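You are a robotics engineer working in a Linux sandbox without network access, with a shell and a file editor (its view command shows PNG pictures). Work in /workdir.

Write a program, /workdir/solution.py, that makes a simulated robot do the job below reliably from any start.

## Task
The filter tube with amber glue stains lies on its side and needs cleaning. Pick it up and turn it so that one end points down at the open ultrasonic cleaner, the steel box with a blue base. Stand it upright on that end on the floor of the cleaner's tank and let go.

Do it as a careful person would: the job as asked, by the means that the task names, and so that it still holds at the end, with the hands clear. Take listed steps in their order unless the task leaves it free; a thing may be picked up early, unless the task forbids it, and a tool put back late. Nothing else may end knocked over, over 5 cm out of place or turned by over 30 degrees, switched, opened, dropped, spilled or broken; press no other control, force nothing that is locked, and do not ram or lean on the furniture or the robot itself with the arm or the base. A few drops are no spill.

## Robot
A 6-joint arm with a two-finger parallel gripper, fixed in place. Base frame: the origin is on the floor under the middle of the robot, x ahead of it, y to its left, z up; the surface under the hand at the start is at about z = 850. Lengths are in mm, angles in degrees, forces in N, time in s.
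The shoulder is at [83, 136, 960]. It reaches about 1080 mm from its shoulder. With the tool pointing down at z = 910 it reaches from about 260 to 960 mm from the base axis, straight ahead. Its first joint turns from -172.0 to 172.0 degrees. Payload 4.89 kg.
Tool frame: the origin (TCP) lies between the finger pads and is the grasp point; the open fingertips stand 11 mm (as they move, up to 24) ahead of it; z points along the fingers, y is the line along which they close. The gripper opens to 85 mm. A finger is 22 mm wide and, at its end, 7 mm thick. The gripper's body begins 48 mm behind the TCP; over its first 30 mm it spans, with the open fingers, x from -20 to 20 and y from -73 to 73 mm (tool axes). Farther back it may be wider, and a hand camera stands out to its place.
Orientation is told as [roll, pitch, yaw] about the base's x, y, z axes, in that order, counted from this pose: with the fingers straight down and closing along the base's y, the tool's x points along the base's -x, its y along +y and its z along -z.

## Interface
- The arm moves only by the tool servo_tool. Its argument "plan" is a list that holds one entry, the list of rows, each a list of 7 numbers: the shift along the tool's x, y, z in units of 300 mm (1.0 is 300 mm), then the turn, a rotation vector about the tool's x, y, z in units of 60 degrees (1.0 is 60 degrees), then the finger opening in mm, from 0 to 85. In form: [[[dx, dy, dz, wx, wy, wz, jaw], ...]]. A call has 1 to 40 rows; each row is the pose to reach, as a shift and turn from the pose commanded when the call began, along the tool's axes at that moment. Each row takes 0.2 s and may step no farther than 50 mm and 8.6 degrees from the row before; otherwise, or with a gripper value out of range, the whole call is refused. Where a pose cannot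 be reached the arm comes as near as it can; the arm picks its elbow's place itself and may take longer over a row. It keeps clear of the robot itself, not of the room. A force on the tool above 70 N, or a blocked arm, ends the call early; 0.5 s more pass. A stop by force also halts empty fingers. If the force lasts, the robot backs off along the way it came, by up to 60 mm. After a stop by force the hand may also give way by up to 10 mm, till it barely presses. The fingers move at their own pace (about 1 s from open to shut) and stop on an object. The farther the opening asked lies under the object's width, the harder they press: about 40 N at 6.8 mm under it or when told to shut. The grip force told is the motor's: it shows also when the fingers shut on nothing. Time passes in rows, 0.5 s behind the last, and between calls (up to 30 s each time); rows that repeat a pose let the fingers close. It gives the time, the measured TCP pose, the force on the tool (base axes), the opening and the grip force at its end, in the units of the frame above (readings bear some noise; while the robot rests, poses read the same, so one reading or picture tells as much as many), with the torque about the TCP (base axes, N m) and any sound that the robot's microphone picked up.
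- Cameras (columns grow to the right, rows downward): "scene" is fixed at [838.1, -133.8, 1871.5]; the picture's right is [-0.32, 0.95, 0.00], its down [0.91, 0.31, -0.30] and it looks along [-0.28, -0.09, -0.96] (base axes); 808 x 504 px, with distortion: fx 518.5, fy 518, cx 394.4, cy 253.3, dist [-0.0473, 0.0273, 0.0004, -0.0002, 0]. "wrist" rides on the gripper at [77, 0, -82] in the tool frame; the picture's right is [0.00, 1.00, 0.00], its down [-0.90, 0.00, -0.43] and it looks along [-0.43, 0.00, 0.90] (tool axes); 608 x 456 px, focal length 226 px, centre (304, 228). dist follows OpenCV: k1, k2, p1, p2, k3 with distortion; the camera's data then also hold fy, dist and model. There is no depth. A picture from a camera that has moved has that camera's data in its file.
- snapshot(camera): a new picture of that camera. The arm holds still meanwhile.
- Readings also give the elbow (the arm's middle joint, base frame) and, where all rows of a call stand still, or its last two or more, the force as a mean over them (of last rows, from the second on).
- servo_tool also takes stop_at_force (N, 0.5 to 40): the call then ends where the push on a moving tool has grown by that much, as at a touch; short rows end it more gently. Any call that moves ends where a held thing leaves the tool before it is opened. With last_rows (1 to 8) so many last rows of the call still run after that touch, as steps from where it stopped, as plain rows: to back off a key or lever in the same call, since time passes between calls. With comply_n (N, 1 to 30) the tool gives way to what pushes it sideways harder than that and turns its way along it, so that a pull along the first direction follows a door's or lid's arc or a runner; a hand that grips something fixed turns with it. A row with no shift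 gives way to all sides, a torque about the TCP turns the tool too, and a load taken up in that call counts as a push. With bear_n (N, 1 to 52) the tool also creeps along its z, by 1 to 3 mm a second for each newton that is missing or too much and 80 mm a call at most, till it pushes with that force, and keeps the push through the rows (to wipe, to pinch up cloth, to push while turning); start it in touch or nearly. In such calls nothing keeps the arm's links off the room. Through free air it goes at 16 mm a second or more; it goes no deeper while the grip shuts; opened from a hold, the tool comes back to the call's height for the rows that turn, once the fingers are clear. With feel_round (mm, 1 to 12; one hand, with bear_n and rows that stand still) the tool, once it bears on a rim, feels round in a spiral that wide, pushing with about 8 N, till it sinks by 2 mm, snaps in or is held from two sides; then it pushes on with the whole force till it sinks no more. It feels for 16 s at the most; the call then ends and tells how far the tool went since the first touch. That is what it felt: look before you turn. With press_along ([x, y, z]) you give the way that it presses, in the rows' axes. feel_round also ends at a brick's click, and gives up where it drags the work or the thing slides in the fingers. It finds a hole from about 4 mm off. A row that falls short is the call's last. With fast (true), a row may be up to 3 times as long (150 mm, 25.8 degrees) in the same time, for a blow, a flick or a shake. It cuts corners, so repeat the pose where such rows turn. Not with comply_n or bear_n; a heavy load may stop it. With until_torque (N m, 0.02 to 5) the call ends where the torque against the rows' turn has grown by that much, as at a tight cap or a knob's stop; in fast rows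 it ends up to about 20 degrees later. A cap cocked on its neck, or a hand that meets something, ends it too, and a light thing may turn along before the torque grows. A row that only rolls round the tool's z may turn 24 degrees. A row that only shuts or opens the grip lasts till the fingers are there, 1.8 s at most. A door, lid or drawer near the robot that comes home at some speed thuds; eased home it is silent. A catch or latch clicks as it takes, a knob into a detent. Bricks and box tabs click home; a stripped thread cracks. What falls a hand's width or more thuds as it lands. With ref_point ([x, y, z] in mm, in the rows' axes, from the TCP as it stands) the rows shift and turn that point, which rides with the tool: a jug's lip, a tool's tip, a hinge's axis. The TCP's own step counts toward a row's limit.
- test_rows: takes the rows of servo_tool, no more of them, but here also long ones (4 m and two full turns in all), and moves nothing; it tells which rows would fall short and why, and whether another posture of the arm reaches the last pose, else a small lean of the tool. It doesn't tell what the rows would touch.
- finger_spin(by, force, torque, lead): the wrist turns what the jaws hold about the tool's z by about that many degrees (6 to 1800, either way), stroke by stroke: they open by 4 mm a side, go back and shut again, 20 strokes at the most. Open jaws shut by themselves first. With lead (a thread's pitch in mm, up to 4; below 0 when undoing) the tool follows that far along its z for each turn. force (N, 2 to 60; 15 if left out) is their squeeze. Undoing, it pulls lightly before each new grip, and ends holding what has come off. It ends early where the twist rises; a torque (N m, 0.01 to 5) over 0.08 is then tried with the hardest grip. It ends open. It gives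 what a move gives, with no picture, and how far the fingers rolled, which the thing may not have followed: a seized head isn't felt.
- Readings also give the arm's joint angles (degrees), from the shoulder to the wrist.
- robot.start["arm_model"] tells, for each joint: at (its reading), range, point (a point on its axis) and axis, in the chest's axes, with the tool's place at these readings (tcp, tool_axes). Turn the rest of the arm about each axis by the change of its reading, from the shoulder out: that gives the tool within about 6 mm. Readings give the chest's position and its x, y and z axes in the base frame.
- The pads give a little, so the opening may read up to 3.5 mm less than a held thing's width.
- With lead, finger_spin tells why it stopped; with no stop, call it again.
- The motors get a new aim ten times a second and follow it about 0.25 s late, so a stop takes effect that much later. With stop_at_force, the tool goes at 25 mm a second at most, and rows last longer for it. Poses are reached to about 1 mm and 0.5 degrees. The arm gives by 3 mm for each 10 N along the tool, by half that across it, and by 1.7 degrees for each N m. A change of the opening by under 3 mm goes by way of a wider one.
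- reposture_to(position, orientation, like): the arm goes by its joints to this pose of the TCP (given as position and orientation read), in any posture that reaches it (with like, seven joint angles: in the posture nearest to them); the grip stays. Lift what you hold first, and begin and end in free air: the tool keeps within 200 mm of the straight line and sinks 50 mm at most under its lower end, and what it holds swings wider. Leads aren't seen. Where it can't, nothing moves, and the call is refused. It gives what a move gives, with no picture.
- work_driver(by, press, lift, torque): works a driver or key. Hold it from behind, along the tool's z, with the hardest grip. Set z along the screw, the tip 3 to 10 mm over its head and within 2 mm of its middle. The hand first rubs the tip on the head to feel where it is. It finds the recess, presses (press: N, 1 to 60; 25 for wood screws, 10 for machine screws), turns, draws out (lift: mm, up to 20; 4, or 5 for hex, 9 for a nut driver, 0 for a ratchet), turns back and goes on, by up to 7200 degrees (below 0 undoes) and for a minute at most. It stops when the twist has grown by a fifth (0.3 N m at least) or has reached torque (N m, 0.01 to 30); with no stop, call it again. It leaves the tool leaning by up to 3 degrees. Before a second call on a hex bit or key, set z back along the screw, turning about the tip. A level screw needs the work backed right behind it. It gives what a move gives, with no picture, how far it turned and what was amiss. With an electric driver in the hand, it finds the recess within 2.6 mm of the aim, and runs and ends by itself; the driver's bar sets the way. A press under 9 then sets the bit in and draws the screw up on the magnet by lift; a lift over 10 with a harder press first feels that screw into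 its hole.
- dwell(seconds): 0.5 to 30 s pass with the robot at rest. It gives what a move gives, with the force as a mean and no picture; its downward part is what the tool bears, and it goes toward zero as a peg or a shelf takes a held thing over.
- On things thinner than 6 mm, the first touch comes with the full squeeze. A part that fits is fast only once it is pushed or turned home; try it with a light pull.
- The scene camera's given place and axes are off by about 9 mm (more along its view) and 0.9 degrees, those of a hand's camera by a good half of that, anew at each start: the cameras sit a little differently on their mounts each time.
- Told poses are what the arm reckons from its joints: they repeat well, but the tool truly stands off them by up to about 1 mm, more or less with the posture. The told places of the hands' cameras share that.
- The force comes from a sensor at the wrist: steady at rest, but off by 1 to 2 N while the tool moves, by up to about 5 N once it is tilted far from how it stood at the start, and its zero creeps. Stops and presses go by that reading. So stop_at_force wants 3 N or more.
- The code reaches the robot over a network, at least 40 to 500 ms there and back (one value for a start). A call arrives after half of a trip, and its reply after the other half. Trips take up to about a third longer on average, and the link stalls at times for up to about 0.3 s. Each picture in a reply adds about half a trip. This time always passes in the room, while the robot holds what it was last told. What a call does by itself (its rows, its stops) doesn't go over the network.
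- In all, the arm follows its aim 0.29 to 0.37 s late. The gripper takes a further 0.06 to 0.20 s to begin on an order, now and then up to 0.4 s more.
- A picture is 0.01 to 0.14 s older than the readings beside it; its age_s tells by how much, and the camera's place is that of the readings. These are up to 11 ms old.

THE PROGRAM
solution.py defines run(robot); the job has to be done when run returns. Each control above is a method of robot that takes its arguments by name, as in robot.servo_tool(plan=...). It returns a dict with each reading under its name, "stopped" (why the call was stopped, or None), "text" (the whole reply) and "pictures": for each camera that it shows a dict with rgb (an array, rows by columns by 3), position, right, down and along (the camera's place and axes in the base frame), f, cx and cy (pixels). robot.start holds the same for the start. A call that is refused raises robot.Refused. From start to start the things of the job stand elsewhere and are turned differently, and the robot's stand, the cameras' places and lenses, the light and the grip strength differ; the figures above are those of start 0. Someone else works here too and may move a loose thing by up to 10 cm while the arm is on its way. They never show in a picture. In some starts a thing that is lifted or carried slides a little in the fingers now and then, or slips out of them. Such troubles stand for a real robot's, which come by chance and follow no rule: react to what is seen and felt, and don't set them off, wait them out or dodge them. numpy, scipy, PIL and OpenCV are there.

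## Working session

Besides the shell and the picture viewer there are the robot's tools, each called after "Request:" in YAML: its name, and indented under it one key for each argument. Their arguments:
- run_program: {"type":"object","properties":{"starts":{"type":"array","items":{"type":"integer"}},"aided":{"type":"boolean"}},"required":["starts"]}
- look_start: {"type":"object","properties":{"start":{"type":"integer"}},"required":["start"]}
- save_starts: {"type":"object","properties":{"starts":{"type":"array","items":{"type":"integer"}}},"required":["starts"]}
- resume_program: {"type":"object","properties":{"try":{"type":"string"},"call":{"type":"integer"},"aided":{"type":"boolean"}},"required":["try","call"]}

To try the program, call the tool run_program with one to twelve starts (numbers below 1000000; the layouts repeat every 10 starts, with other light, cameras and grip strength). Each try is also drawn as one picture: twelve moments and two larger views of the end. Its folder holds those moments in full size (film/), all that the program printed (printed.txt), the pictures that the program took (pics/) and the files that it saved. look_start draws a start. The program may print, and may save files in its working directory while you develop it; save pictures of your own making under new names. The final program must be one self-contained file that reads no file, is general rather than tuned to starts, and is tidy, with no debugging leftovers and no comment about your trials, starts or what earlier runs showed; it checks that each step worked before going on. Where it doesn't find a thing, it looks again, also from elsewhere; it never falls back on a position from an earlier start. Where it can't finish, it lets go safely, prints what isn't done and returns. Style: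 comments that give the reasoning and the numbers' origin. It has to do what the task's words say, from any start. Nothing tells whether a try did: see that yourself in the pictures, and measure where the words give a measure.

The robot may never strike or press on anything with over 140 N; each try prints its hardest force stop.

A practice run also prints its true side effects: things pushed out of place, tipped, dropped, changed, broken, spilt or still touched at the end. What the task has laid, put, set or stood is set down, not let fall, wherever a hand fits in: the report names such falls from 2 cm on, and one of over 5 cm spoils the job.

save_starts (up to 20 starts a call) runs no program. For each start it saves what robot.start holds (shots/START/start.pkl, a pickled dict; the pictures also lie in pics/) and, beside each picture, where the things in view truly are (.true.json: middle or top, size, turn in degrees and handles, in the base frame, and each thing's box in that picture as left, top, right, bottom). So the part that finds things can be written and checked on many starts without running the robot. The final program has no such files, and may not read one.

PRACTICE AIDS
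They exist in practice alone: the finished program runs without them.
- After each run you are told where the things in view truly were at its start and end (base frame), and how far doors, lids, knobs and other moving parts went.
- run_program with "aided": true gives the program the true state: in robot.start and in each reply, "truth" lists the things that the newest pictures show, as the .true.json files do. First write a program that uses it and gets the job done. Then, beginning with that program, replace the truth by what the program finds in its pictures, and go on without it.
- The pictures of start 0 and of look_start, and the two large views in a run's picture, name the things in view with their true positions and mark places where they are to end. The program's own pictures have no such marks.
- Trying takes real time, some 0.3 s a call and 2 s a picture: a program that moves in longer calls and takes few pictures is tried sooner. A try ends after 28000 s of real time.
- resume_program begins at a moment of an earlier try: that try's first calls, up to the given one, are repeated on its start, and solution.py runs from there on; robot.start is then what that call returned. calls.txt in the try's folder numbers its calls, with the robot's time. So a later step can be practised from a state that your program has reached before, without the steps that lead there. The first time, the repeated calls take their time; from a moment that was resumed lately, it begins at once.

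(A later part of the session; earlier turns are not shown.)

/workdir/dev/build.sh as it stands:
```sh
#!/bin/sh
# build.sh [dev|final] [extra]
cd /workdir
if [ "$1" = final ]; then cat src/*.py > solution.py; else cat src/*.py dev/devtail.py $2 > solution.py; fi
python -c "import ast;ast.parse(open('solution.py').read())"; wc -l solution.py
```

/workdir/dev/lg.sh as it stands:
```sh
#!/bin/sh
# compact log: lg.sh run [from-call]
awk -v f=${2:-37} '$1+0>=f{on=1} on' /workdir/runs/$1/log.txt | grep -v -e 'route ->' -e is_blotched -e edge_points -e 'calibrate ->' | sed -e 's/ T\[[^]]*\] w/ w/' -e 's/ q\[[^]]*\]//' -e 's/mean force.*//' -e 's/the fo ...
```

```bash
cd /workdir; ls runs | tail -12; dev/lg.sh 020_start149 30 | head -170
```

```text
018_start209
019_start130
019_start131
019_start132
019_start133
019_start136
019_start139
020_start140
020_start142
020_start143
020_start146
020_start149
30 snap wrist ([754.0, 385.0, 868.0], 135.0, 90)
31 t61.4 n4 [518.4, 309.5, 1218.6] F[0.8, -0.4, 0.1] w85.2 
32 snap wrist ([754.0, 385.0, 868.0], 135.0, 90)
33 t67.0 n10 [751.1, 389.6, 1218.7] F[0.6, 0.5, -0.7] w85.2 
34 snap wrist ([754.0, 385.0, 868.0], 135.0, 90)
35 t68.9 n3 [711.2, 367.5, 1219.3] F[1.5, 0.1, -0.7] w85.2 
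36 snap wrist ([754.0, 385.0, 868.0], 135.0, 90)
37 t70.8 n3 [728.5, 428.1, 1219.5] F[0.2, 0.3, -0.2] w85.2 
38 snap wrist ([754.0, 385.0, 868.0], 135.0, 90)
  spot_tubes -> ((0.66, [743.84 375.71 864.5 ], 50), (0.40, [679.8  432.22 864.5 ], 110), (0.17, [792.38 413.61 864.5 ], 30), (0.14, [724.91 312.36 86
39 t76.7 n9 [679.3, 301.6, 1012.2] F[0.9, 0.7, -0.1] w85.2 
40 snap wrist ([754.0, 385.0, 868.0], 135.0, 90)
41 t78.5 n3 [640.0, 279.8, 1012.0] F[1.1, 0.0, -0.2] w85.2 
42 snap wrist ([754.0, 385.0, 868.0], 135.0, 90)
43 t80.7 n4 [657.5, 341.4, 1012.3] F[1.5, 0.5, -0.2] w85.2 
44 snap wrist ([754.0, 385.0, 868.0], 135.0, 90)
45 t82.9 n4 [603.3, 365.9, 1011.5] F[1.9, 0.4, -0.6] w85.2 
46 snap wrist ([754.0, 385.0, 868.0], 135.0, 90)
47 t86.5 n12 [756.7, 237.2, 1011.8] F[1.0, 0.3, -0.5] w85.2 
48 snap wrist ([754.0, 385.0, 868.0], 135.0, 90)
  guess_tubes -> (T[753.1 387.5 865.3] h45.8 e0.1)
  spot_tubes -> ((0.77, [757.55 390.48 864.5 ], 40), (0.43, [675.9 430.8 864.5], 110), (0.17, [709.06 343.26 864.5 ], 40), (0.11, [791.34 465.71 864.5
  fit_tube -> (T[752.7 384.9 867. ] h45.1 e0.6, 0.61)
  fit_tube -> (T[752.8 385.  867. ] h45.1 e0.6, 0.61)
  fit_tube -> (T[752.8 385.  867. ] h45.1 e0.6, 0.61)
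  fit_tube -> (T[752.8 385.  867. ] h45.1 e0.6, 0.61)
  fit_tube -> (T[752.8 385.  867. ] h45.1 e0.6, 0.61)
  fit_tube -> (T[752.8 385.  867. ] h45.1 e0.6, 0.61)
  fit_tube -> (T[674.7 421.9 861.1] h122.8 e-6.4, 0.21)
  fit_tube -> (T[674.4 422.3 861.3] h123.4 e-6.8, 0.22)
  fit_tube -> (T[752.7 385.  867.6] h45.0 e-0.3, 0.60)
  refine_tube -> T[752.7 385.  867.6] h45.0 e-0.3
  study -> T[752.7 385.  867.6] h45.0 e0.0
  place -> (P[ 227.1  642.2 1045. ] h42 l62 s-1, 1.25)
  place -> (P[ 227.1  642.2 1049. ] h42 l62 s-1, 3.62)
  place -> (P[ 237.8  620.7 1045. ] h12 l66 s-1, -0.12)
  place -> (P[ 246.5  639.7 1049. ] h-33 l66 s-1, 0.64)
  place -> (P[ 227.2  642.4 1045. ] h42 l58 s-1, 2.50)
  final_grasp -> (10.60, P[720.2 352.5 880.8] h45 l28 s1, T[34.4  0.  33.2] h-0.0 e28.0, 13.00, [-11.31  11.32  -0.  ])
49 t97.1 n6 [720.2, 352.9, 961.1] F[1.6, 0.4, 0.5] w85.2 
50 t99.2 n2 [720.3, 352.7, 961.2] F[1.5, 0.6, 0.7] w40.0 
51 t102.0 n9 [720.3, 352.8, 921.2] F[2.4, 0.7, 0.5] w40.0 
52 snap wrist ([726.0, 397.0, 869.0], -57.0, 90)
  fit_tube -> (T[758.7 379.4 867.6] h43.8 e0.0, 0.27)
PRINT Setback: the tube is not where it was.
53 t105.2 n10 [720.1, 353.0, 1130.8] F[1.9, -0.1, 0.1] w40.0 
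54 t107.3 n2 [720.1, 353.0, 1130.7] F[1.4, 0.8, -0.1] w85.2 
55 snap scene ([726.0, 397.0, 869.0], -57.0, 90)
  spot_tubes -> ((0.67, [741.71 413.91 864.5 ], 30), (0.30, [686.45 443.44 864.5 ], 50), (0.23, [585.12 354.88 864.5 ], 150), (0.22, [690.99 381.74 86
56 t113.2 n20 [324.6, 160.3, 1219.0] F[1.0, 0.8, -0.3] w85.2 
57 snap wrist ([726.0, 397.0, 869.0], -57.0, 90)
58 t115.0 n3 [286.8, 137.3, 1219.2] F[0.8, 0.5, 0.0] w85.2 
59 snap wrist ([726.0, 397.0, 869.0], -57.0, 90)
60 t116.8 n3 [300.8, 199.0, 1219.2] F[1.2, 0.4, -0.1] w85.2 
61 snap wrist ([726.0, 397.0, 869.0], -57.0, 90)
62 t122.4 n9 [528.7, 284.2, 1218.5] F[0.7, -0.5, -0.2] w85.2 
63 snap wrist ([726.0, 397.0, 869.0], -57.0, 90)
64 t124.3 n3 [490.6, 260.9, 1218.4] F[2.1, 0.8, -0.2] w85.2 
65 snap wrist ([726.0, 397.0, 869.0], -57.0, 90)
66 t126.3 n4 [505.5, 322.9, 1219.4] F[0.8, 0.1, 0.0] w85.2 
67 snap wrist ([726.0, 397.0, 869.0], -57.0, 90)
68 t130.5 n9 [733.2, 408.0, 1218.5] F[0.9, 0.0, 0.8] w85.2 
69 snap wrist ([726.0, 397.0, 869.0], -57.0, 90)
70 t132.3 n3 [694.4, 384.8, 1219.4] F[1.8, 0.9, -0.3] w85.2 
71 snap wrist ([726.0, 397.0, 869.0], -57.0, 90)
72 t134.2 n3 [709.5, 446.5, 1218.8] F[1.2, -0.6, -0.2] w85.2 
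73 snap wrist ([726.0, 397.0, 869.0], -57.0, 90)
  spot_tubes -> ((0.62, [728.13 397.41 864.5 ], 30), (0.27, [679.54 433.54 864.5 ], 40), (0.25, [510.64 333.69 864.5 ], 150), (0.17, [677.42 365.25 86
74 t138.7 n10 [712.5, 300.4, 1011.5] F[1.6, 0.9, 0.4] w85.2 
75 snap wrist ([726.0, 397.0, 869.0], -57.0, 90)
76 t140.5 n3 [673.7, 277.3, 1011.4] F[2.0, 0.2, -0.2] w85.2 
77 snap wrist ([726.0, 397.0, 869.0], -57.0, 90)
78 t142.6 n4 [689.0, 339.1, 1011.3] F[1.5, -0.6, -0.5] w85.2 
79 snap wrist ([726.0, 397.0, 869.0], -57.0, 90)
80 t144.4 n3 [662.9, 386.6, 1011.6] F[1.4, 0.0, -0.1] w85.2 
81 snap wrist ([726.0, 397.0, 869.0], -57.0, 90)
82 t147.1 n7 [762.5, 213.7, 1011.6] F[1.8, 1.4, -0.2] w85.2 
83 snap wrist ([726.0, 397.0, 869.0], -57.0, 90)
  guess_tubes -> (T[729.  400.8 865.5] h30.2 e0.2)
  spot_tubes -> ((0.68, [679.91 411.75 864.5 ], 100), (0.27, [749.3  414.06 864.5 ], 60), (0.10, [787.96 461.02 864.5 ], 60), (0.10, [671.95 471.28 86
  fit_tube -> (T[724.9 397.1 866.4] h32.7 e0.3, 0.56)
  fit_tube -> (T[724.9 397.  866.4] h32.7 e0.3, 0.56)
  fit_tube -> (T[724.9 397.  866.5] h32.7 e0.3, 0.56)
  fit_tube -> (T[724.9 397.  866.4] h32.7 e0.3, 0.56)
  fit_tube -> (T[690.7 414.1 847.9] h89.4 e-24.9, 0.33)
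  fit_tube -> (T[690.8 414.  847.5] h89.2 e-25.4, 0.34)
  fit_tube -> (T[759.3 418.9 868.1] h32.5 e1.3, 0.40)
  fit_tube -> (T[759.3 418.8 868.2] h32.3 e1.6, 0.39)
  fit_tube -> (T[724.3 396.2 869.1] h32.8 e0.3, 0.54)
  refine_tube -> T[724.3 396.2 869.1] h32.8 e0.3
  study -> T[724.3 396.2 869.1] h32.8 e0.0
  final_grasp -> None
  any_grasp -> (17.00, P[724.3 396.2 880. ] h0 l0 s0, T[ 0.   0.  10.8] h0.0 e0.0, 13.00, [ 0. -0.  0.])
84 t154.8 n9 [724.0, 396.8, 960.0] F[0.2, -0.5, -0.5] w85.2 
85 t156.8 n2 [724.1, 396.6, 960.1] F[0.4, -0.2, -0.2] w40.0 
86 t159.4 n9 [724.3, 396.2, 920.2] F[0.9, 0.4, -0.5] w40.0 
87 snap wrist ([726.0, 397.0, 869.0], -57.0, 90)
  fit_tube -> (T[725.2 397.  869.1] h32.9 e0.0, 0.61)
88 t161.1 n2 [725.0, 397.4, 920.4] F[0.2, -0.4, -0.4] w40.0 
89 t163.6 n8 [725.1, 397.2, 897.0] F[0.1, 0.5, 0.1] w40.0 
90 t166.8 n12 [724.9, 397.3, 879.7] F[1.4, 0.1, 0.3] w40.0 
91 snap wrist ([726.0, 397.0, 869.0], -57.0, 90)
  fit_tube -> (T[724.2 396.6 869.1] h32.9 e0.0, 0.71)
92 t169.1 n2 [724.9, 397.3, 880.0] F[0.5, 0.2, 0.9] w28.8 
93 snap wrist ([726.0, 398.0, 868.0], -57.0, 90)
  fit_tube -> (T[725.6 394.4 869.1] h36.5 e0.0, 0.65)
94 t171.9 n7 [724.6, 397.3, 920.3] F[0.6, 0.4, -0.9] w28.8 
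  place -> (P[ 235.5  620.2 1045. ] h12 l66 s-1, -0.12)
  place -> (P[ 235.5  620.2 1045. ] h12 l66 s1, -0.12)
  final_grasp -> None
  place -> (P[ 237.8  620.7 1045. ] h12 l66 s-1, -0.12)
  place -> (P[ 246.5  639.7 1049. ] h-33 l66 s-1, 0.64)
  place -> (P[ 227.1  642.2 1045. ] h42 l62 s-1, 1.25)
  place -> (P[ 227.1  642.2 1049. ] h42 l62 s-1, 3.62)
  place -> (P[ 227.2  642.4 1045. ] h42 l58 s-1, 2.50)
  place -> (P[ 237.8  620.7 1045. ] h12 l66 s1, -0.12)
  place -> (P[ 234.6  636.4 1049. ] h12 l66 s1, 0.00)
  place -> (P[ 227.1  642.2 1045. ] h42 l62 s1, 1.25)
  place -> (P[ 227.1  642.2 1049. ] h42 l62 s1, 3.62)
  place -> (P[ 227.2  642.4 1045. ] h42 l58 s1, 2.50)
  final_grasp -> (4.15, P[714.7 360.2 880.8] h60 l28 s1, T[34.4 -0.  33.2] h-0.0 e28.0, 13.00, [ 0. -0.  0.])
  better_place -> P[735.9 402.4 878.5] h60 l0 s1
95 t178.1 n9 [724.3, 397.3, 1110.1] F[0.1, 0.1, -0.6] w28.8 
96 t180.0 n5 [736.2, 402.3, 1018.5] F[0.0, 0.0, -0.4] w28.8 
97 t186.0 n26 [736.0, 402.8, 890.7] F[0.1, -0.2, -0.4] w28.8 
98 t189.0 n15 [736.0, 402.5, 880.2] F[0.8, 0.0, 0.4] w28.8 stopped in row 11: TOUCH
  feel_down -> True
99 t190.7 n2 [736.0, 402.5, 880.2] F[0.8, -0.2, 0.1] w40.4 
100 t193.3 n9 [735.8, 402.5, 919.8] F[0.8, 0.3, -1.7] w40.4 
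101 t194.7 n3 [736.2, 402.6, 959.7] F[0.8, -0.1, 0.2] w40.4 
102 t197.2 n8 [735.9, 401.7, 1130.1] F[0.4, 0.8, -0.7] w40.4 
103 t199.2 n2 [735.9, 401.7, 1129.8] F[0.4, 0.6, 0.0] w85.2 
104 snap scene ([735.0, 405.0, 869.0], -34.0, 90)
  spot_tubes -> ((0.70, [744.96 423.72 864.5 ], 50), (0.37, [681.85 447.23 864.5 ], 110), (0.26, [582.96 356.13 864.5 ], 150), (0.21, [609.5  769.65 8
105 t204.8 n19 [325.2, 160.1, 1219.0] F[1.7, 0.1, -0.3] w85.2 
106 snap wrist ([735.0, 405.0, 869.0], -34.0, 90)
107 t206.6 n3 [286.8, 136.3, 1219.4] F[1.6, 0.0, 0.0] w85.2 
108 snap wrist ([735.0, 405.0, 869.0], -34.0, 90)
109 t208.5 n3 [301.0, 197.8, 1219.2] F[0.8, 0.3, 0.0] w85.2 
110 snap wrist ([735.0, 405.0, 869.0], -34.0, 90)
111 t212.8 n9 [531.5, 288.2, 1219.0] F[0.0, 1.1, -1.1] w85.2 
112 snap wrist ([735.0, 405.0, 869.0], -34.0, 90)
113 t214.7 n3 [493.1, 265.2, 1219.1] F[1.5, 0.4, 0.1] w85.2 
114 snap wrist ([735.0, 405.0, 869.0], -34.0, 90)
115 t216.8 n4 [507.6, 326.9, 1219.3] F[0.5, 0.3, -0.5] w85.2 
116 snap wrist ([735.0, 405.0, 869.0], -34.0, 90)
117 t221.2 n10 [736.4, 417.5, 1219.0] F[0.5, 0.5, -0.3] w85.2 
118 snap wrist ([735.0, 405.0, 869.0], -34.0, 90)
119 t223.0 n3 [698.4, 393.2, 1218.7] F[0.6, 0.5, 0.6] w85.2 
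120 snap wrist ([735.0, 405.0, 869.0], -34.0, 90)
121 t224.8 n3 [712.7, 454.8, 1218.6] F[0.2, 0.5, 0.0] w85.2 
122 snap wrist ([735.0, 405.0, 869.0], -34.0, 90)
  spot_tubes -> ((0.67, [736.21 408.56 864.5 ], 60), (0.34, [677.04 434.59 864.5 ], 100), (0.18, [704.04 357.85 864.5 ], 60), (0.14, [507.64 332.68 86
123 t235.4 n40 [665.9, 448.8, 1120.1] F[0.8, 0.4, 0.0] w85.2 
124 t238.7 n12 [643.1, 438.7, 1092.2] F[0.7, 1.1, -0.3] w85.2 
125 snap wrist ([735.0, 405.0, 869.0], -34.0, 90)
126 t240.7 n3 [604.2, 415.8, 1091.7] F[1.2, 0.0, 0.0] w85.2 
127 snap wrist ([735.0, 405.0, 869.0], -34.0, 90)
128 t242.6 n3 [619.4, 477.8, 1091.4] F[0.3, 0.5, -1.2] w85.2 
129 snap wrist ([735.0, 405.0, 869.0], -34.0, 90)
130 t244.6 n4 [556.5, 488.9, 1092.7] F[0.7, 0.4, 0.6] w85.2 
131 snap wrist ([735.0, 405.0, 869.0], -34.0, 90)
132 t248.3 n12 [730.2, 389.3, 1091.5] F[-0.1, 0.5, 0.1] w85.2 
133 snap wrist ([735.0, 405.0, 869.0], -34.0, 90)
  guess_tubes -> (T[736.5 404.4 865.8] h-123.2 e0.2)
  spot_tubes -> ((0.74, [737.46 410.73 864.5 ], 60), (0.38, [675.97 433.48 864.5 ], 100), (0.22, [705.29 360.02 864.5 ], 60), (0.17, [761.21 471.06 86
  fit_tube -> (T[733.5 404.8 865.8] h55.7 e-0.2, 0.52)
  fit_tube -> (T[733.5 404.7 865.7] h55.7 e-0.4, 0.52)
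  fit_tube -> (T[733.5 404.8 865.7] h-124.4 e0.7, 0.52)
  fit_tube -> (T[733.5 404.8 865.7] h-124.4 e0.8, 0.52)
```

```bash
cd /workdir; dev/build.sh final; awk 'length>100' solution.py | wc -l; grep -n -i -e 'dev' -e 'debug' -e 'open(' -e 'truth' -e 'pickle' solution.py; cp solution.py /tmp/sol_021.py; md5sum solution.py
```

```text
1417 solution.py
0
2ee7d51c8060aa72e5393f8cf22a4da6  solution.py
```

Request:
run_program:
  starts: [210,211,212,213,214,215,216,217,218,219]
  aided: false

```text
start 210: the program ran to its end; ended at 136 s after 74 calls; force stops 0; side effects: none; picture: runs/021_start210/film.png
truly, at the start (base frame, mm): used filter screen middle [562.0, -506.0, 868.0], turned 45.0 degrees; counter zero key middle [450.0, -349.0, 912.0], slid to -0.0 (shut 0.0, open 2.0); pulse counter plug middle [394.0, -182.0, 950.0], turned 45.0 degrees; encoder wheel crank middle [526.0, -314.0, 914.0], turned to 0.0 degrees (shut 0.0, open 360.0); pulse counter cord middle [394.0, -237.0, 867.0]; wine-red-ring seal kit middle [212.0, -566.0, 859.0], turned 45.0 degrees; coil tester plug middle [493.0, -83.0, 950.0], turned 45.0 degrees
truly, at the end (base frame, mm): used filter screen middle [850.0, -63.0, 1003.0], turned -74.0 degrees; cleaner lid middle [802.0, 36.0, 1132.0], turned to 105.0 degrees (shut 0.0, open 105.0); ultrasonic cleaner middle [851.0, -62.0, 947.0], turned 27.0 degrees; coil test key middle [686.0, -177.0, 900.0], slid to -0.0 (shut 0.0, open 2.0); cleaner timer dial middle [850.0, -174.0, 892.0], turned to 0.0 degrees (shut 0.0, open 180.0); coil tester middle [643.0, -191.0, 888.0], turned 45.0 degrees; coil tester plug middle [493.0, -83.0, 950.0], turned 45.0 degrees
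truly, parts that move: counter zero key slides from 0 (shut) to 2 (open) mm: -0 at the start, -0 to -0 on the way, -0 at the end; encoder wheel crank turns from 0 (shut) to 360 (open) degrees: 0 at the start, 0 to 0 on the way, 0 at the end; cleaner lid turns from 0 (shut) to 105 (open) degrees: 105 at the start, 105 to 105 on the way, 105 at the end; coil test key slides from 0 (shut) to 2 (open) mm: -0 at the start, -0 to -0 on the way, -0 at the end; cleaner timer dial turns from 0 (shut) to 180 (open) degrees: 0 at the start, 0 to 0 on the way, 0 at the end; nozzle case lid turns from 0 (shut) to 170 (open) degrees: -0 at the start, -0 to -0 on the way, -0 at the end; gauge plunger slides from 0 (shut) to 25 (open) mm: -0 at the start, -0 to -0 on the way, -0 at the end; needle case lid turns from 0 (shut) to 170 (open) degrees: -0 at the start, -0 to -0 on the way, -0 at the end
Done: the tube stands upright on the floor of the cleaner's tank.

start 211: the program ran to its end; ended at 149 s after 75 calls; force stops 0; side effects: none; picture: runs/021_start211/film.png
truly, at the start (base frame, mm): used filter screen middle [526.0, -542.0, 868.0], turned 45.0 degrees; pulse counter plug middle [359.0, -218.0, 950.0], turned 45.0 degrees; encoder wheel crank middle [490.0, -349.0, 914.0], turned to 0.0 degrees (shut 0.0, open 360.0); counter zero key middle [415.0, -384.0, 912.0], slid to -0.0 (shut 0.0, open 2.0); coil tester plug middle [458.0, -119.0, 950.0], turned 45.0 degrees; pulse counter cord middle [359.0, -272.0, 867.0]; coil tester middle [608.0, -226.0, 888.0], turned 45.0 degrees; coil test key middle [650.0, -212.0, 900.0], slid to -0.0 (shut 0.0, open 2.0); coil tester cord middle [494.0, -161.0, 865.0]; used strainer disc middle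 [578.0, -468.0, 855.0], turned 45.0 degrees; steel parts tray middle [566.0, -502.0, 859.0], turned 45.0 degrees; cleaner timer dial middle [691.0, -102.0, 892.0], turned to 0.0 degrees (shut 0.0, open 180.0); wire basket middle [750.0, -382.0, 897.0], turned 45.0 degrees; cleaner start key middle [774.0, -187.0, 894.0], slid to -0.0 (shut 0.0, open 2.0)
truly, at the end (base frame, mm): used filter screen middle [802.0, -84.0, 1003.0], turned -63.0 degrees; cleaner lid middle [889.0, -16.0, 1132.0], turned to 105.0 degrees (shut 0.0, open 105.0); ultrasonic cleaner middle [801.0, -83.0, 947.0], turned -53.0 degrees; coil test key middle [650.0, -212.0, 900.0], slid to -0.0 (shut 0.0, open 2.0); cleaner start key middle [774.0, -187.0, 894.0], slid to -0.0 (shut 0.0, open 2.0); cleaner timer dial middle [691.0, -102.0, 892.0], turned to 0.0 degrees (shut 0.0, open 180.0); coil tester middle [608.0, -226.0, 888.0], turned 45.0 degrees; coil tester plug middle [458.0, -119.0, 950.0], turned 45.0 degrees; ultrasonic cleaner plug middle [692.0, 114.0, 950.0], turned 45.0 degrees; sponge middle [877.0, -269.0, 866.0]; wire basket middle [750.0, -382.0, 897.0], turned 45.0 degrees; encoder wheel crank middle [490.0, -349.0, 914.0], turned to 0.0 degrees (shut 0.0, open 360.0); coil tester cord middle [494.0, -161.0, 865.0]; ultrasonic cleaner cord middle [769.0, 60.0, 866.0]; filter housing cap middle [1008.0, -364.0, 965.0], turned 45.0 degrees; pulse counter plug middle [359.0, -218.0, 950.0], turned 45.0 degrees
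truly, parts that move: encoder wheel crank turns from 0 (shut) to 360 (open) degrees: 0 at the start, 0 to 0 on the way, 0 at the end; counter zero key slides from 0 (shut) to 2 (open) mm: -0 at the start, -0 to -0 on the way, -0 at the end; coil test key slides from 0 (shut) to 2 (open) mm: -0 at the start, -0 to -0 on the way, -0 at the end; cleaner timer dial turns from 0 (shut) to 180 (open) degrees: 0 at the start, 0 to 0 on the way, 0 at the end; cleaner start key slides from 0 (shut) to 2 (open) mm: -0 at the start, -0 to -0 on the way, -0 at the end; cleaner lid turns from 0 (shut) to 105 (open) degrees: 105 at the start, 105 to 105 on the way, 105 at the end; nozzle case lid turns from 0 (shut) to 170 (open) degrees: -0 at the start, -0 to -0 on the way, -0 at the end; needle case lid turns from 0 (shut) to 170 (open) degrees: -0 at the start, -0 to -0 on the way, -0 at the end
Done: the tube stands upright on the floor of the cleaner's tank.

start 212: the program ran to its end; ended at 314 s after 173 calls; force stops 0; side effects: none; picture: runs/021_start212/film.png
truly, at the start (base frame, mm): used filter screen middle [805.0, -561.0, 868.0], turned 90.0 degrees; pulse counter plug middle [458.0, -450.0, 950.0], turned 90.0 degrees; coil tester plug middle [458.0, -310.0, 950.0], turned 90.0 degrees; cleaner lid middle [556.0, -72.0, 1132.0], turned to 105.0 degrees (shut 0.0, open 105.0)
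truly, at the end (base frame, mm): used filter screen middle [613.0, 8.0, 1003.0], turned -23.0 degrees; cleaner lid middle [556.0, -72.0, 1132.0], turned to 105.0 degrees (shut 0.0, open 105.0); ultrasonic cleaner plug middle [458.0, 20.0, 950.0], turned 90.0 degrees; ultrasonic cleaner middle [620.0, 18.0, 947.0], turned 145.0 degrees; ultrasonic cleaner cord middle [522.0, -43.0, 867.0]; coil tester plug middle [458.0, -310.0, 950.0], turned 90.0 degrees; coil test key middle [660.0, -240.0, 900.0], slid to -0.0 (shut 0.0, open 2.0)
truly, parts that move: cleaner lid turns from 0 (shut) to 105 (open) degrees: 105 at the start, 105 to 105 on the way, 105 at the end; coil test key slides from 0 (shut) to 2 (open) mm: -0 at the start, -0 to -0 on the way, -0 at the end; cleaner timer dial turns from 0 (shut) to 180 (open) degrees: 0 at the start, 0 to 0 on the way, 0 at the end; encoder wheel crank turns from 0 (shut) to 360 (open) degrees: 0 at the start, 0 to 0 on the way, 0 at the end; counter zero key slides from 0 (shut) to 2 (open) mm: -0 at the start, -0 to -0 on the way, -0 at the end; gauge plunger slides from 0 (shut) to 25 (open) mm: -0 at the start, -0 to -0 on the way, -0 at the end; nozzle case lid turns from 0 (shut) to 170 (open) degrees: -0 at the start, -0 to -0 on the way, -0 at the end; nozzle case lid turns from 0 (shut) to 170 (open) degrees: -0 at the start, -0 to -0 on the way, -0 at the end
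Setback: the tube slipped out of the fingers.
Setback: the tube is not where it was.
Done: the tube stands upright on the floor of the cleaner's tank.

start 213: the program ran to its end; ended at 138 s after 74 calls; force stops 0; side effects: none; picture: runs/021_start213/film.png
truly, at the start (base frame, mm): used filter screen middle [455.0, -542.0, 868.0], turned 45.0 degrees; cleaner lid middle [709.0, 48.0, 1132.0], turned to 105.0 degrees (shut 0.0, open 105.0); ultrasonic cleaner plug middle [621.0, 115.0, 950.0], turned 45.0 degrees; coil tester plug middle [387.0, -119.0, 950.0], turned 45.0 degrees; ultrasonic cleaner cord middle [638.0, 49.0, 865.0]; ultrasonic cleaner middle [788.0, -30.0, 947.0], turned 46.0 degrees; coil test key middle [580.0, -212.0, 900.0], slid to -0.0 (shut 0.0, open 2.0); coil tester cord middle [423.0, -161.0, 865.0]; pulse counter plug middle [288.0, -218.0, 950.0], turned 45.0 degrees; coil tester middle [537.0, -226.0, 888.0], turned 45.0 degrees
truly, at the end (base frame, mm): used filter screen middle [784.0, -29.0, 1003.0], turned 146.0 degrees; cleaner lid middle [709.0, 48.0, 1132.0], turned to 105.0 degrees (shut 0.0, open 105.0); ultrasonic cleaner middle [788.0, -30.0, 947.0], turned 46.0 degrees; cleaner timer dial middle [822.0, -136.0, 892.0], turned to 0.0 degrees (shut 0.0, open 180.0); coil test key middle [580.0, -212.0, 900.0], slid to -0.0 (shut 0.0, open 2.0); air pump knob middle [1050.0, -251.0, 1042.0], slid to -0.0 (shut 0.0, open 60.0); cleaner start key middle [894.0, -42.0, 894.0], slid to -0.0 (shut 0.0, open 2.0)
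truly, parts that move: cleaner lid turns from 0 (shut) to 105 (open) degrees: 105 at the start, 105 to 105 on the way, 105 at the end; coil test key slides from 0 (shut) to 2 (open) mm: -0 at the start, -0 to -0 on the way, -0 at the end; encoder wheel crank turns from 0 (shut) to 360 (open) degrees: 0 at the start, 0 to 0 on the way, 0 at the end; gauge plunger slides from 0 (shut) to 25 (open) mm: -0 at the start, -0 to -0 on the way, -0 at the end; cleaner timer dial turns from 0 (shut) to 180 (open) degrees: 0 at the start, 0 to 0 on the way, 0 at the end; counter zero key slides from 0 (shut) to 2 (open) mm: -0 at the start, -0 to -0 on the way, -0 at the end; cleaner start key slides from 0 (shut) to 2 (open) mm: -0 at the start, -0 to -0 on the way, -0 at the end; nozzle case lid turns from 0 (shut) to 170 (open) degrees: -0 at the start, -0 to -0 on the way, -0 at the end
Done: the tube stands upright on the floor of the cleaner's tank.

start 214: the program ran to its end; ended at 143 s after 75 calls; force stops 0; side effects: none; picture: runs/021_start214/film.png
truly, at the start (base frame, mm): used filter screen middle [491.0, -506.0, 868.0], turned 45.0 degrees; counter zero key middle [380.0, -349.0, 912.0], slid to -0.0 (shut 0.0, open 2.0); encoder wheel crank middle [455.0, -314.0, 914.0], turned to 0.0 degrees (shut 0.0, open 360.0); pulse counter plug middle [324.0, -182.0, 950.0], turned 45.0 degrees; steel parts tray middle [530.0, -467.0, 859.0], turned 45.0 degrees; pulse counter cord middle [324.0, -237.0, 867.0]; used strainer disc middle [543.0, -433.0, 855.0], turned 45.0 degrees; coil tester plug middle [423.0, -83.0, 950.0], turned 45.0 degrees; nozzle case lid middle [311.0, -681.0, 869.0], turned to -0.0 degrees (shut 0.0,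 open 170.0); cleaning wire tube middle [310.0, -681.0, 865.0], turned 2.0 degrees; glue nozzle middle [310.0, -680.0, 857.0], turned 47.0 degrees; nozzle case middle [311.0, -681.0, 856.0], turned 47.0 degrees; coil tester middle [573.0, -191.0, 888.0], turned 45.0 degrees; wine-red-ring seal kit middle [141.0, -566.0, 859.0], turned 45.0 degrees; solenoid coil middle [225.0, -694.0, 864.0], turned 48.0 degrees; coil tester cord middle [459.0, -126.0, 865.0]
truly, at the end (base frame, mm): used filter screen middle [832.0, 13.0, 1003.0], turned -52.0 degrees; cleaner lid middle [904.0, 100.0, 1132.0], turned to 105.0 degrees (shut 0.0, open 105.0); ultrasonic cleaner middle [832.0, 17.0, 947.0], turned -41.0 degrees; cleaner timer dial middle [727.0, -24.0, 892.0], turned to 0.0 degrees (shut 0.0, open 180.0); coil test key middle [615.0, -177.0, 900.0], slid to -0.0 (shut 0.0, open 2.0); ultrasonic cleaner plug middle [656.0, 150.0, 950.0], turned 45.0 degrees; sponge middle [841.0, -233.0, 866.0]; coil tester middle [573.0, -191.0, 888.0], turned 45.0 degrees; air pump knob middle [1085.0, -216.0, 1042.0], slid to -0.0 (shut 0.0, open 60.0); parts brush middle [962.0, -113.0, 867.0], turned 37.0 degrees; filter housing cap middle [972.0, -329.0, 965.0], turned 45.0 degrees; ultrasonic cleaner cord middle [761.0, 134.0, 868.0]; coil tester plug middle [423.0, -83.0, 950.0], turned 45.0 degrees; wire basket middle [714.0, -346.0, 897.0], turned 45.0 degrees
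truly, parts that move: counter zero key slides from 0 (shut) to 2 (open) mm: -0 at the start, -0 to -0 on the way, -0 at the end; encoder wheel crank turns from 0 (shut) to 360 (open) degrees: 0 at the start, 0 to 0 on the way, 0 at the end; nozzle case lid turns from 0 (shut) to 170 (open) degrees: -0 at the start, -0 to -0 on the way, -0 at the end; coil test key slides from 0 (shut) to 2 (open) mm: -0 at the start, -0 to -0 on the way, -0 at the end; cleaner lid turns from 0 (shut) to 105 (open) degrees: 105 at the start, 105 to 105 on the way, 105 at the end; cleaner timer dial turns from 0 (shut) to 180 (open) degrees: 0 at the start, 0 to 0 on the way, 0 at the end; cleaner start key slides from 0 (shut) to 2 (open) mm: -0 at the start, -0 to -0 on the way, -0 at the end; gauge plunger slides from 0 (shut) to 25 (open) mm: -0 at the start, -0 to -0 on the way, -0 at the end
Done: the tube stands upright on the floor of the cleaner's tank.

start 215: the program ran to its end; ended at 158 s after 76 calls; force stops 0; side effects: none; picture: runs/021_start215/film.png
truly, at the start (base frame, mm): used filter screen middle [491.0, -506.0, 868.0], turned 45.0 degrees; encoder wheel crank middle [455.0, -314.0, 914.0], turned to 0.0 degrees (shut 0.0, open 360.0); pulse counter plug middle [324.0, -182.0, 950.0], turned 45.0 degrees; counter zero key middle [380.0, -349.0, 912.0], slid to -0.0 (shut 0.0, open 2.0); coil tester plug middle [423.0, -83.0, 950.0], turned 45.0 degrees; coil test key middle [615.0, -177.0, 900.0], slid to -0.0 (shut 0.0, open 2.0); coil tester middle [573.0, -191.0, 888.0], turned 45.0 degrees; cleaner lid middle [687.0, 4.0, 1132.0], turned to 105.0 degrees (shut 0.0, open 105.0); coil tester cord middle [459.0, -126.0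, 865.0]; pulse counter cord middle [324.0, -237.0, 867.0]; used strainer disc middle [543.0, -433.0, 855.0], turned 45.0 degrees; steel parts tray middle [530.0, -467.0, 859.0], turned 45.0 degrees; wire basket middle [714.0, -346.0, 897.0], turned 45.0 degrees
truly, at the end (base frame, mm): used filter screen middle [794.0, -22.0, 1003.0], turned -25.0 degrees; cleaner lid middle [687.0, 4.0, 1132.0], turned to 105.0 degrees (shut 0.0, open 105.0); ultrasonic cleaner middle [794.0, -22.0, 947.0], turned 76.0 degrees; coil test key middle [615.0, -177.0, 900.0], slid to -0.0 (shut 0.0, open 2.0); ultrasonic cleaner plug middle [656.0, 150.0, 950.0], turned 45.0 degrees; coil tester middle [573.0, -191.0, 888.0], turned 45.0 degrees; coil tester plug middle [423.0, -83.0, 950.0], turned 45.0 degrees
truly, parts that move: encoder wheel crank turns from 0 (shut) to 360 (open) degrees: 0 at the start, 0 to 0 on the way, 0 at the end; counter zero key slides from 0 (shut) to 2 (open) mm: -0 at the start, -0 to -0 on the way, -0 at the end; coil test key slides from 0 (shut) to 2 (open) mm: -0 at the start, -0 to -0 on the way, -0 at the end; cleaner lid turns from 0 (shut) to 105 (open) degrees: 105 at the start, 105 to 105 on the way, 105 at the end; gauge plunger slides from 0 (shut) to 25 (open) mm: -0 at the start, -0 to -0 on the way, -0 at the end; nozzle case lid turns from 0 (shut) to 170 (open) degrees: -0 at the start, -0 to -0 on the way, -0 at the end; needle case lid turns from 0 (shut) to 170 (open) degrees: -0 at the start, -0 to -0 on the way, -0 at the end; nozzle case lid turns from 0 (shut) to 170 (open) degrees: -0 at the start, -0 to -0 on the way, -0 at the end
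Done: the tube stands upright on the floor of the cleaner's tank.

start 216: the program ran to its end; ended at 215 s after 120 calls; force stops 0; side effects: none; picture: runs/021_start216/film.png
truly, at the start (base frame, mm): used filter screen middle [805.0, 39.0, 868.0], turned 90.0 degrees; coil tester plug middle [458.0, 290.0, 950.0], turned 90.0 degrees; ultrasonic cleaner plug middle [458.0, 620.0, 950.0], turned 90.0 degrees
truly, at the end (base frame, mm): used filter screen middle [676.0, 642.0, 1003.0], turned 49.0 degrees; cleaner lid middle [765.0, 709.0, 1132.0], turned to 105.0 degrees (shut 0.0, open 105.0); ultrasonic cleaner middle [676.0, 643.0, 947.0], turned -53.0 degrees; coil test key middle [660.0, 360.0, 900.0], slid to -0.0 (shut 0.0, open 2.0); cleaner timer dial middle [565.0, 625.0, 892.0], turned to 0.0 degrees (shut 0.0, open 180.0); ultrasonic cleaner plug middle [458.0, 620.0, 950.0], turned 90.0 degrees; sponge middle [860.0, 480.0, 866.0]; ultrasonic cleaner cord middle [583.0, 692.0, 891.0]; coil tester middle [640.0, 320.0, 888.0], turned 90.0 degrees; air pump knob middle [1020.0, 665.0, 1042.0], slid to -0.0 (shut 0.0, open 60.0); parts brush middle [860.0, 650.0, 867.0], turned 82.0 degrees; filter housing cap middle [1020.0, 505.0, 965.0], turned 90.0 degrees; coil tester plug middle [458.0, 290.0, 950.0], turned 90.0 degrees; wire basket middle [850.0, 310.0, 897.0], turned 90.0 degrees; coil tester cord middle [514.0, 285.0, 865.0]
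truly, parts that move: coil test key slides from 0 (shut) to 2 (open) mm: -0 at the start, -0 to -0 on the way, -0 at the end; encoder wheel crank turns from 0 (shut) to 360 (open) degrees: 0 at the start, 0 to 0 on the way, 0 at the end; counter zero key slides from 0 (shut) to 2 (open) mm: -0 at the start, -0 to -0 on the way, -0 at the end; cleaner timer dial turns from 0 (shut) to 180 (open) degrees: 0 at the start, 0 to 0 on the way, 0 at the end; cleaner start key slides from 0 (shut) to 2 (open) mm: -0 at the start, -0 to -0 on the way, -0 at the end; cleaner lid turns from 0 (shut) to 105 (open) degrees: 104.9 at the start, 104.9 to 105 on the way, 105 at the end; nozzle case lid turns from 0 (shut) to 170 (open) degrees: -0 at the start, -0 to -0 on the way, -0 at the end; gauge plunger slides from 0 (shut) to 25 (open) mm: -0 at the start, -0 to -0 on the way, -0 at the end
Setback: the tube slipped out of the fingers.
Done: the tube stands upright on the floor of the cleaner's tank.

start 217: the program ran to its end; ended at 187 s after 108 calls; force stops 0; side effects: none; picture: runs/021_start217/film.png
truly, at the start (base frame, mm): used filter screen middle [562.0, -506.0, 868.0], turned 45.0 degrees; pulse counter plug middle [394.0, -182.0, 950.0], turned 45.0 degrees; encoder wheel crank middle [526.0, -314.0, 914.0], turned to 0.0 degrees (shut 0.0, open 360.0); counter zero key middle [450.0, -349.0, 912.0], slid to -0.0 (shut 0.0, open 2.0); coil tester plug middle [493.0, -83.0, 950.0], turned 45.0 degrees; pulse counter cord middle [394.0, -237.0, 867.0]; coil tester middle [643.0, -191.0, 888.0], turned 45.0 degrees; coil tester cord middle [530.0, -126.0, 865.0]; coil test key middle [686.0, -177.0, 900.0], slid to -0.0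 (shut 0.0, open 2.0); cleaner lid middle [707.0, 35.0, 1132.0], turned to 105.0 degrees (shut 0.0, open 105.0); used strainer disc middle [614.0, -433.0, 855.0], turned 45.0 degrees; steel parts tray middle [601.0, -467.0, 859.0], turned 45.0 degrees
truly, at the end (base frame, mm): used filter screen middle [765.0, -34.0, 1003.0], turned -49.0 degrees; cleaner lid middle [707.0, 35.0, 1132.0], turned to 105.0 degrees (shut 0.0, open 105.0); ultrasonic cleaner middle [779.0, -49.0, 947.0], turned 41.0 degrees; coil test key middle [686.0, -177.0, 900.0], slid to -0.0 (shut 0.0, open 2.0); coil tester plug middle [493.0, -83.0, 950.0], turned 45.0 degrees; cleaner timer dial middle [804.0, -158.0, 892.0], turned to 0.0 degrees (shut 0.0, open 180.0); coil tester middle [643.0, -191.0, 888.0], turned 45.0 degrees; encoder wheel crank middle [526.0, -314.0, 914.0], turned to 0.0 degrees (shut 0.0, open 360.0); cleaner start key middle [884.0, -70.0, 894.0], slid to -0.0 (shut 0.0, open 2.0); pulse counter plug middle [394.0, -182.0, 950.0], turned 45.0 degrees
truly, parts that move: encoder wheel crank turns from 0 (shut) to 360 (open) degrees: 0 at the start, 0 to 0 on the way, 0 at the end; counter zero key slides from 0 (shut) to 2 (open) mm: -0 at the start, -0 to -0 on the way, -0 at the end; coil test key slides from 0 (shut) to 2 (open) mm: -0 at the start, -0 to -0 on the way, -0 at the end; cleaner lid turns from 0 (shut) to 105 (open) degrees: 105 at the start, 105 to 105 on the way, 105 at the end; cleaner timer dial turns from 0 (shut) to 180 (open) degrees: 0 at the start, 0 to 0 on the way, 0 at the end; cleaner start key slides from 0 (shut) to 2 (open) mm: -0 at the start, -0 to -0 on the way, -0 at the end; nozzle case lid turns from 0 (shut) to 170 (open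) degrees: -0 at the start, -0 to -0 on the way, -0 at the end; needle case lid turns from 0 (shut) to 170 (open) degrees: -0 at the start, -0 to -0 on the way, -0 at the end
Setback: the tube is not where it was.
Done: the tube stands upright on the floor of the cleaner's tank.

start 218: the program ran to its end; ended at 143 s after 74 calls; force stops 0; side effects: none; picture: runs/021_start218/film.png
truly, at the start (base frame, mm): used filter screen middle [705.0, -61.0, 868.0], turned 90.0 degrees; counter zero key middle [515.0, -28.0, 912.0], slid to -0.0 (shut 0.0, open 2.0); pulse counter plug middle [358.0, 50.0, 950.0], turned 90.0 degrees; encoder wheel crank middle [543.0, 50.0, 914.0], turned to 0.0 degrees (shut 0.0, open 360.0); pulse counter cord middle [396.0, 12.0, 867.0]; coil tester plug middle [358.0, 190.0, 950.0], turned 90.0 degrees
truly, at the end (base frame, mm): used filter screen middle [571.0, 549.0, 1003.0], turned -179.0 degrees; cleaner lid middle [462.0, 573.0, 1132.0], turned to 105.0 degrees (shut 0.0, open 105.0); ultrasonic cleaner middle [571.0, 553.0, 947.0], turned 80.0 degrees; cleaner timer dial middle [659.0, 484.0, 892.0], turned to 0.0 degrees (shut 0.0, open 180.0); ultrasonic cleaner plug middle [358.0, 520.0, 950.0], turned 90.0 degrees; coil test key middle [560.0, 260.0, 900.0], slid to -0.0 (shut 0.0, open 2.0); air pump knob middle [920.0, 565.0, 1042.0], slid to -0.0 (shut 0.0, open 60.0)
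truly, parts that move: counter zero key slides from 0 (shut) to 2 (open) mm: -0 at the start, -0 to -0 on the way, -0 at the end; encoder wheel crank turns from 0 (shut) to 360 (open) degrees: 0 at the start, 0 to 0 on the way, 0 at the end; coil test key slides from 0 (shut) to 2 (open) mm: -0 at the start, -0 to -0 on the way, -0 at the end; cleaner lid turns from 0 (shut) to 105 (open) degrees: 105 at the start, 105 to 105 on the way, 105 at the end; gauge plunger slides from 0 (shut) to 25 (open) mm: -0 at the start, -0 to -0 on the way, -0 at the end; cleaner timer dial turns from 0 (shut) to 180 (open) degrees: 0 at the start, 0 to 0 on the way, 0 at the end; nozzle case lid turns from 0 (shut) to 170 (open) degrees: -0 at the start, -0 to -0 on the way, -0 at the end; needle case lid turns from 0 (shut) to 170 (open) degrees: -0 at the start, -0 to -0 on the way, -0 at the end
Done: the tube stands upright on the floor of the cleaner's tank.

start 219: the program ran to its end; ended at 146 s after 75 calls; force stops 0; side effects: none; picture: runs/021_start219/film.png
truly, at the start (base frame, mm): used filter screen middle [754.0, 385.0, 868.0], turned 135.0 degrees; cleaner lid middle [295.0, 551.0, 1134.0], turned to 100.0 degrees (shut 0.0, open 105.0); coil tester plug middle [331.0, 317.0, 950.0], turned 135.0 degrees; pulse counter plug middle [430.0, 218.0, 950.0], turned 135.0 degrees; coil test key middle [424.0, 509.0, 900.0], slid to -0.0 (shut 0.0, open 2.0); coil tester middle [438.0, 467.0, 888.0], turned 135.0 degrees; encoder wheel crank middle [561.0, 349.0, 914.0], turned to 0.0 degrees (shut 0.0, open 360.0); coil tester cord middle [374.0, 353.0, 865.0]; counter zero key middle [596.0, 274.0, 912.0], slid to -0.0 (shut 0.0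, open 2.0); ultrasonic cleaner middle [248.0, 643.0, 947.0], turned -153.0 degrees; pulse counter cord middle [484.0, 218.0, 867.0]; ultrasonic cleaner cord middle [217.0, 552.0, 868.0]; ultrasonic cleaner plug middle [98.0, 550.0, 950.0], turned 135.0 degrees; wire basket middle [594.0, 608.0, 897.0], turned 135.0 degrees; used strainer disc middle [680.0, 437.0, 855.0], turned 135.0 degrees
truly, at the end (base frame, mm): used filter screen middle [238.0, 655.0, 1003.0], turned -58.0 degrees; cleaner lid middle [295.0, 551.0, 1134.0], turned to 100.1 degrees (shut 0.0, open 105.0); ultrasonic cleaner middle [248.0, 643.0, 947.0], turned -153.0 degrees; coil test key middle [424.0, 509.0, 900.0], slid to -0.0 (shut 0.0, open 2.0); coil tester plug middle [331.0, 317.0, 950.0], turned 135.0 degrees; ultrasonic cleaner plug middle [98.0, 550.0, 950.0], turned 135.0 degrees; coil tester middle [438.0, 467.0, 888.0], turned 135.0 degrees; ultrasonic cleaner cord middle [217.0, 552.0, 868.0]
truly, parts that move: cleaner lid turns from 0 (shut) to 105 (open) degrees: 100 at the start, 100 to 100.1 on the way, 100.1 at the end; coil test key slides from 0 (shut) to 2 (open) mm: -0 at the start, -0 to -0 on the way, -0 at the end; encoder wheel crank turns from 0 (shut) to 360 (open) degrees: 0 at the start, 0 to 0 on the way, 0 at the end; counter zero key slides from 0 (shut) to 2 (open) mm: -0 at the start, -0 to -0 on the way, -0 at the end; cleaner timer dial turns from 0 (shut) to 180 (open) degrees: 0 at the start, 0 to 0 on the way, 0 at the end; gauge plunger slides from 0 (shut) to 25 (open) mm: -0 at the start, -0 to -0 on the way, -0 at the end; nozzle case lid turns from 0 (shut) to 170 (open) degrees: -0 at the start, -0 to -0 on the way, -0 at the end; needle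 case lid turns from 0 (shut) to 170 (open) degrees: -0 at the start, -0 to -0 on the way, -0 at the end
Done: the tube stands upright on the floor of the cleaner's tank.
```

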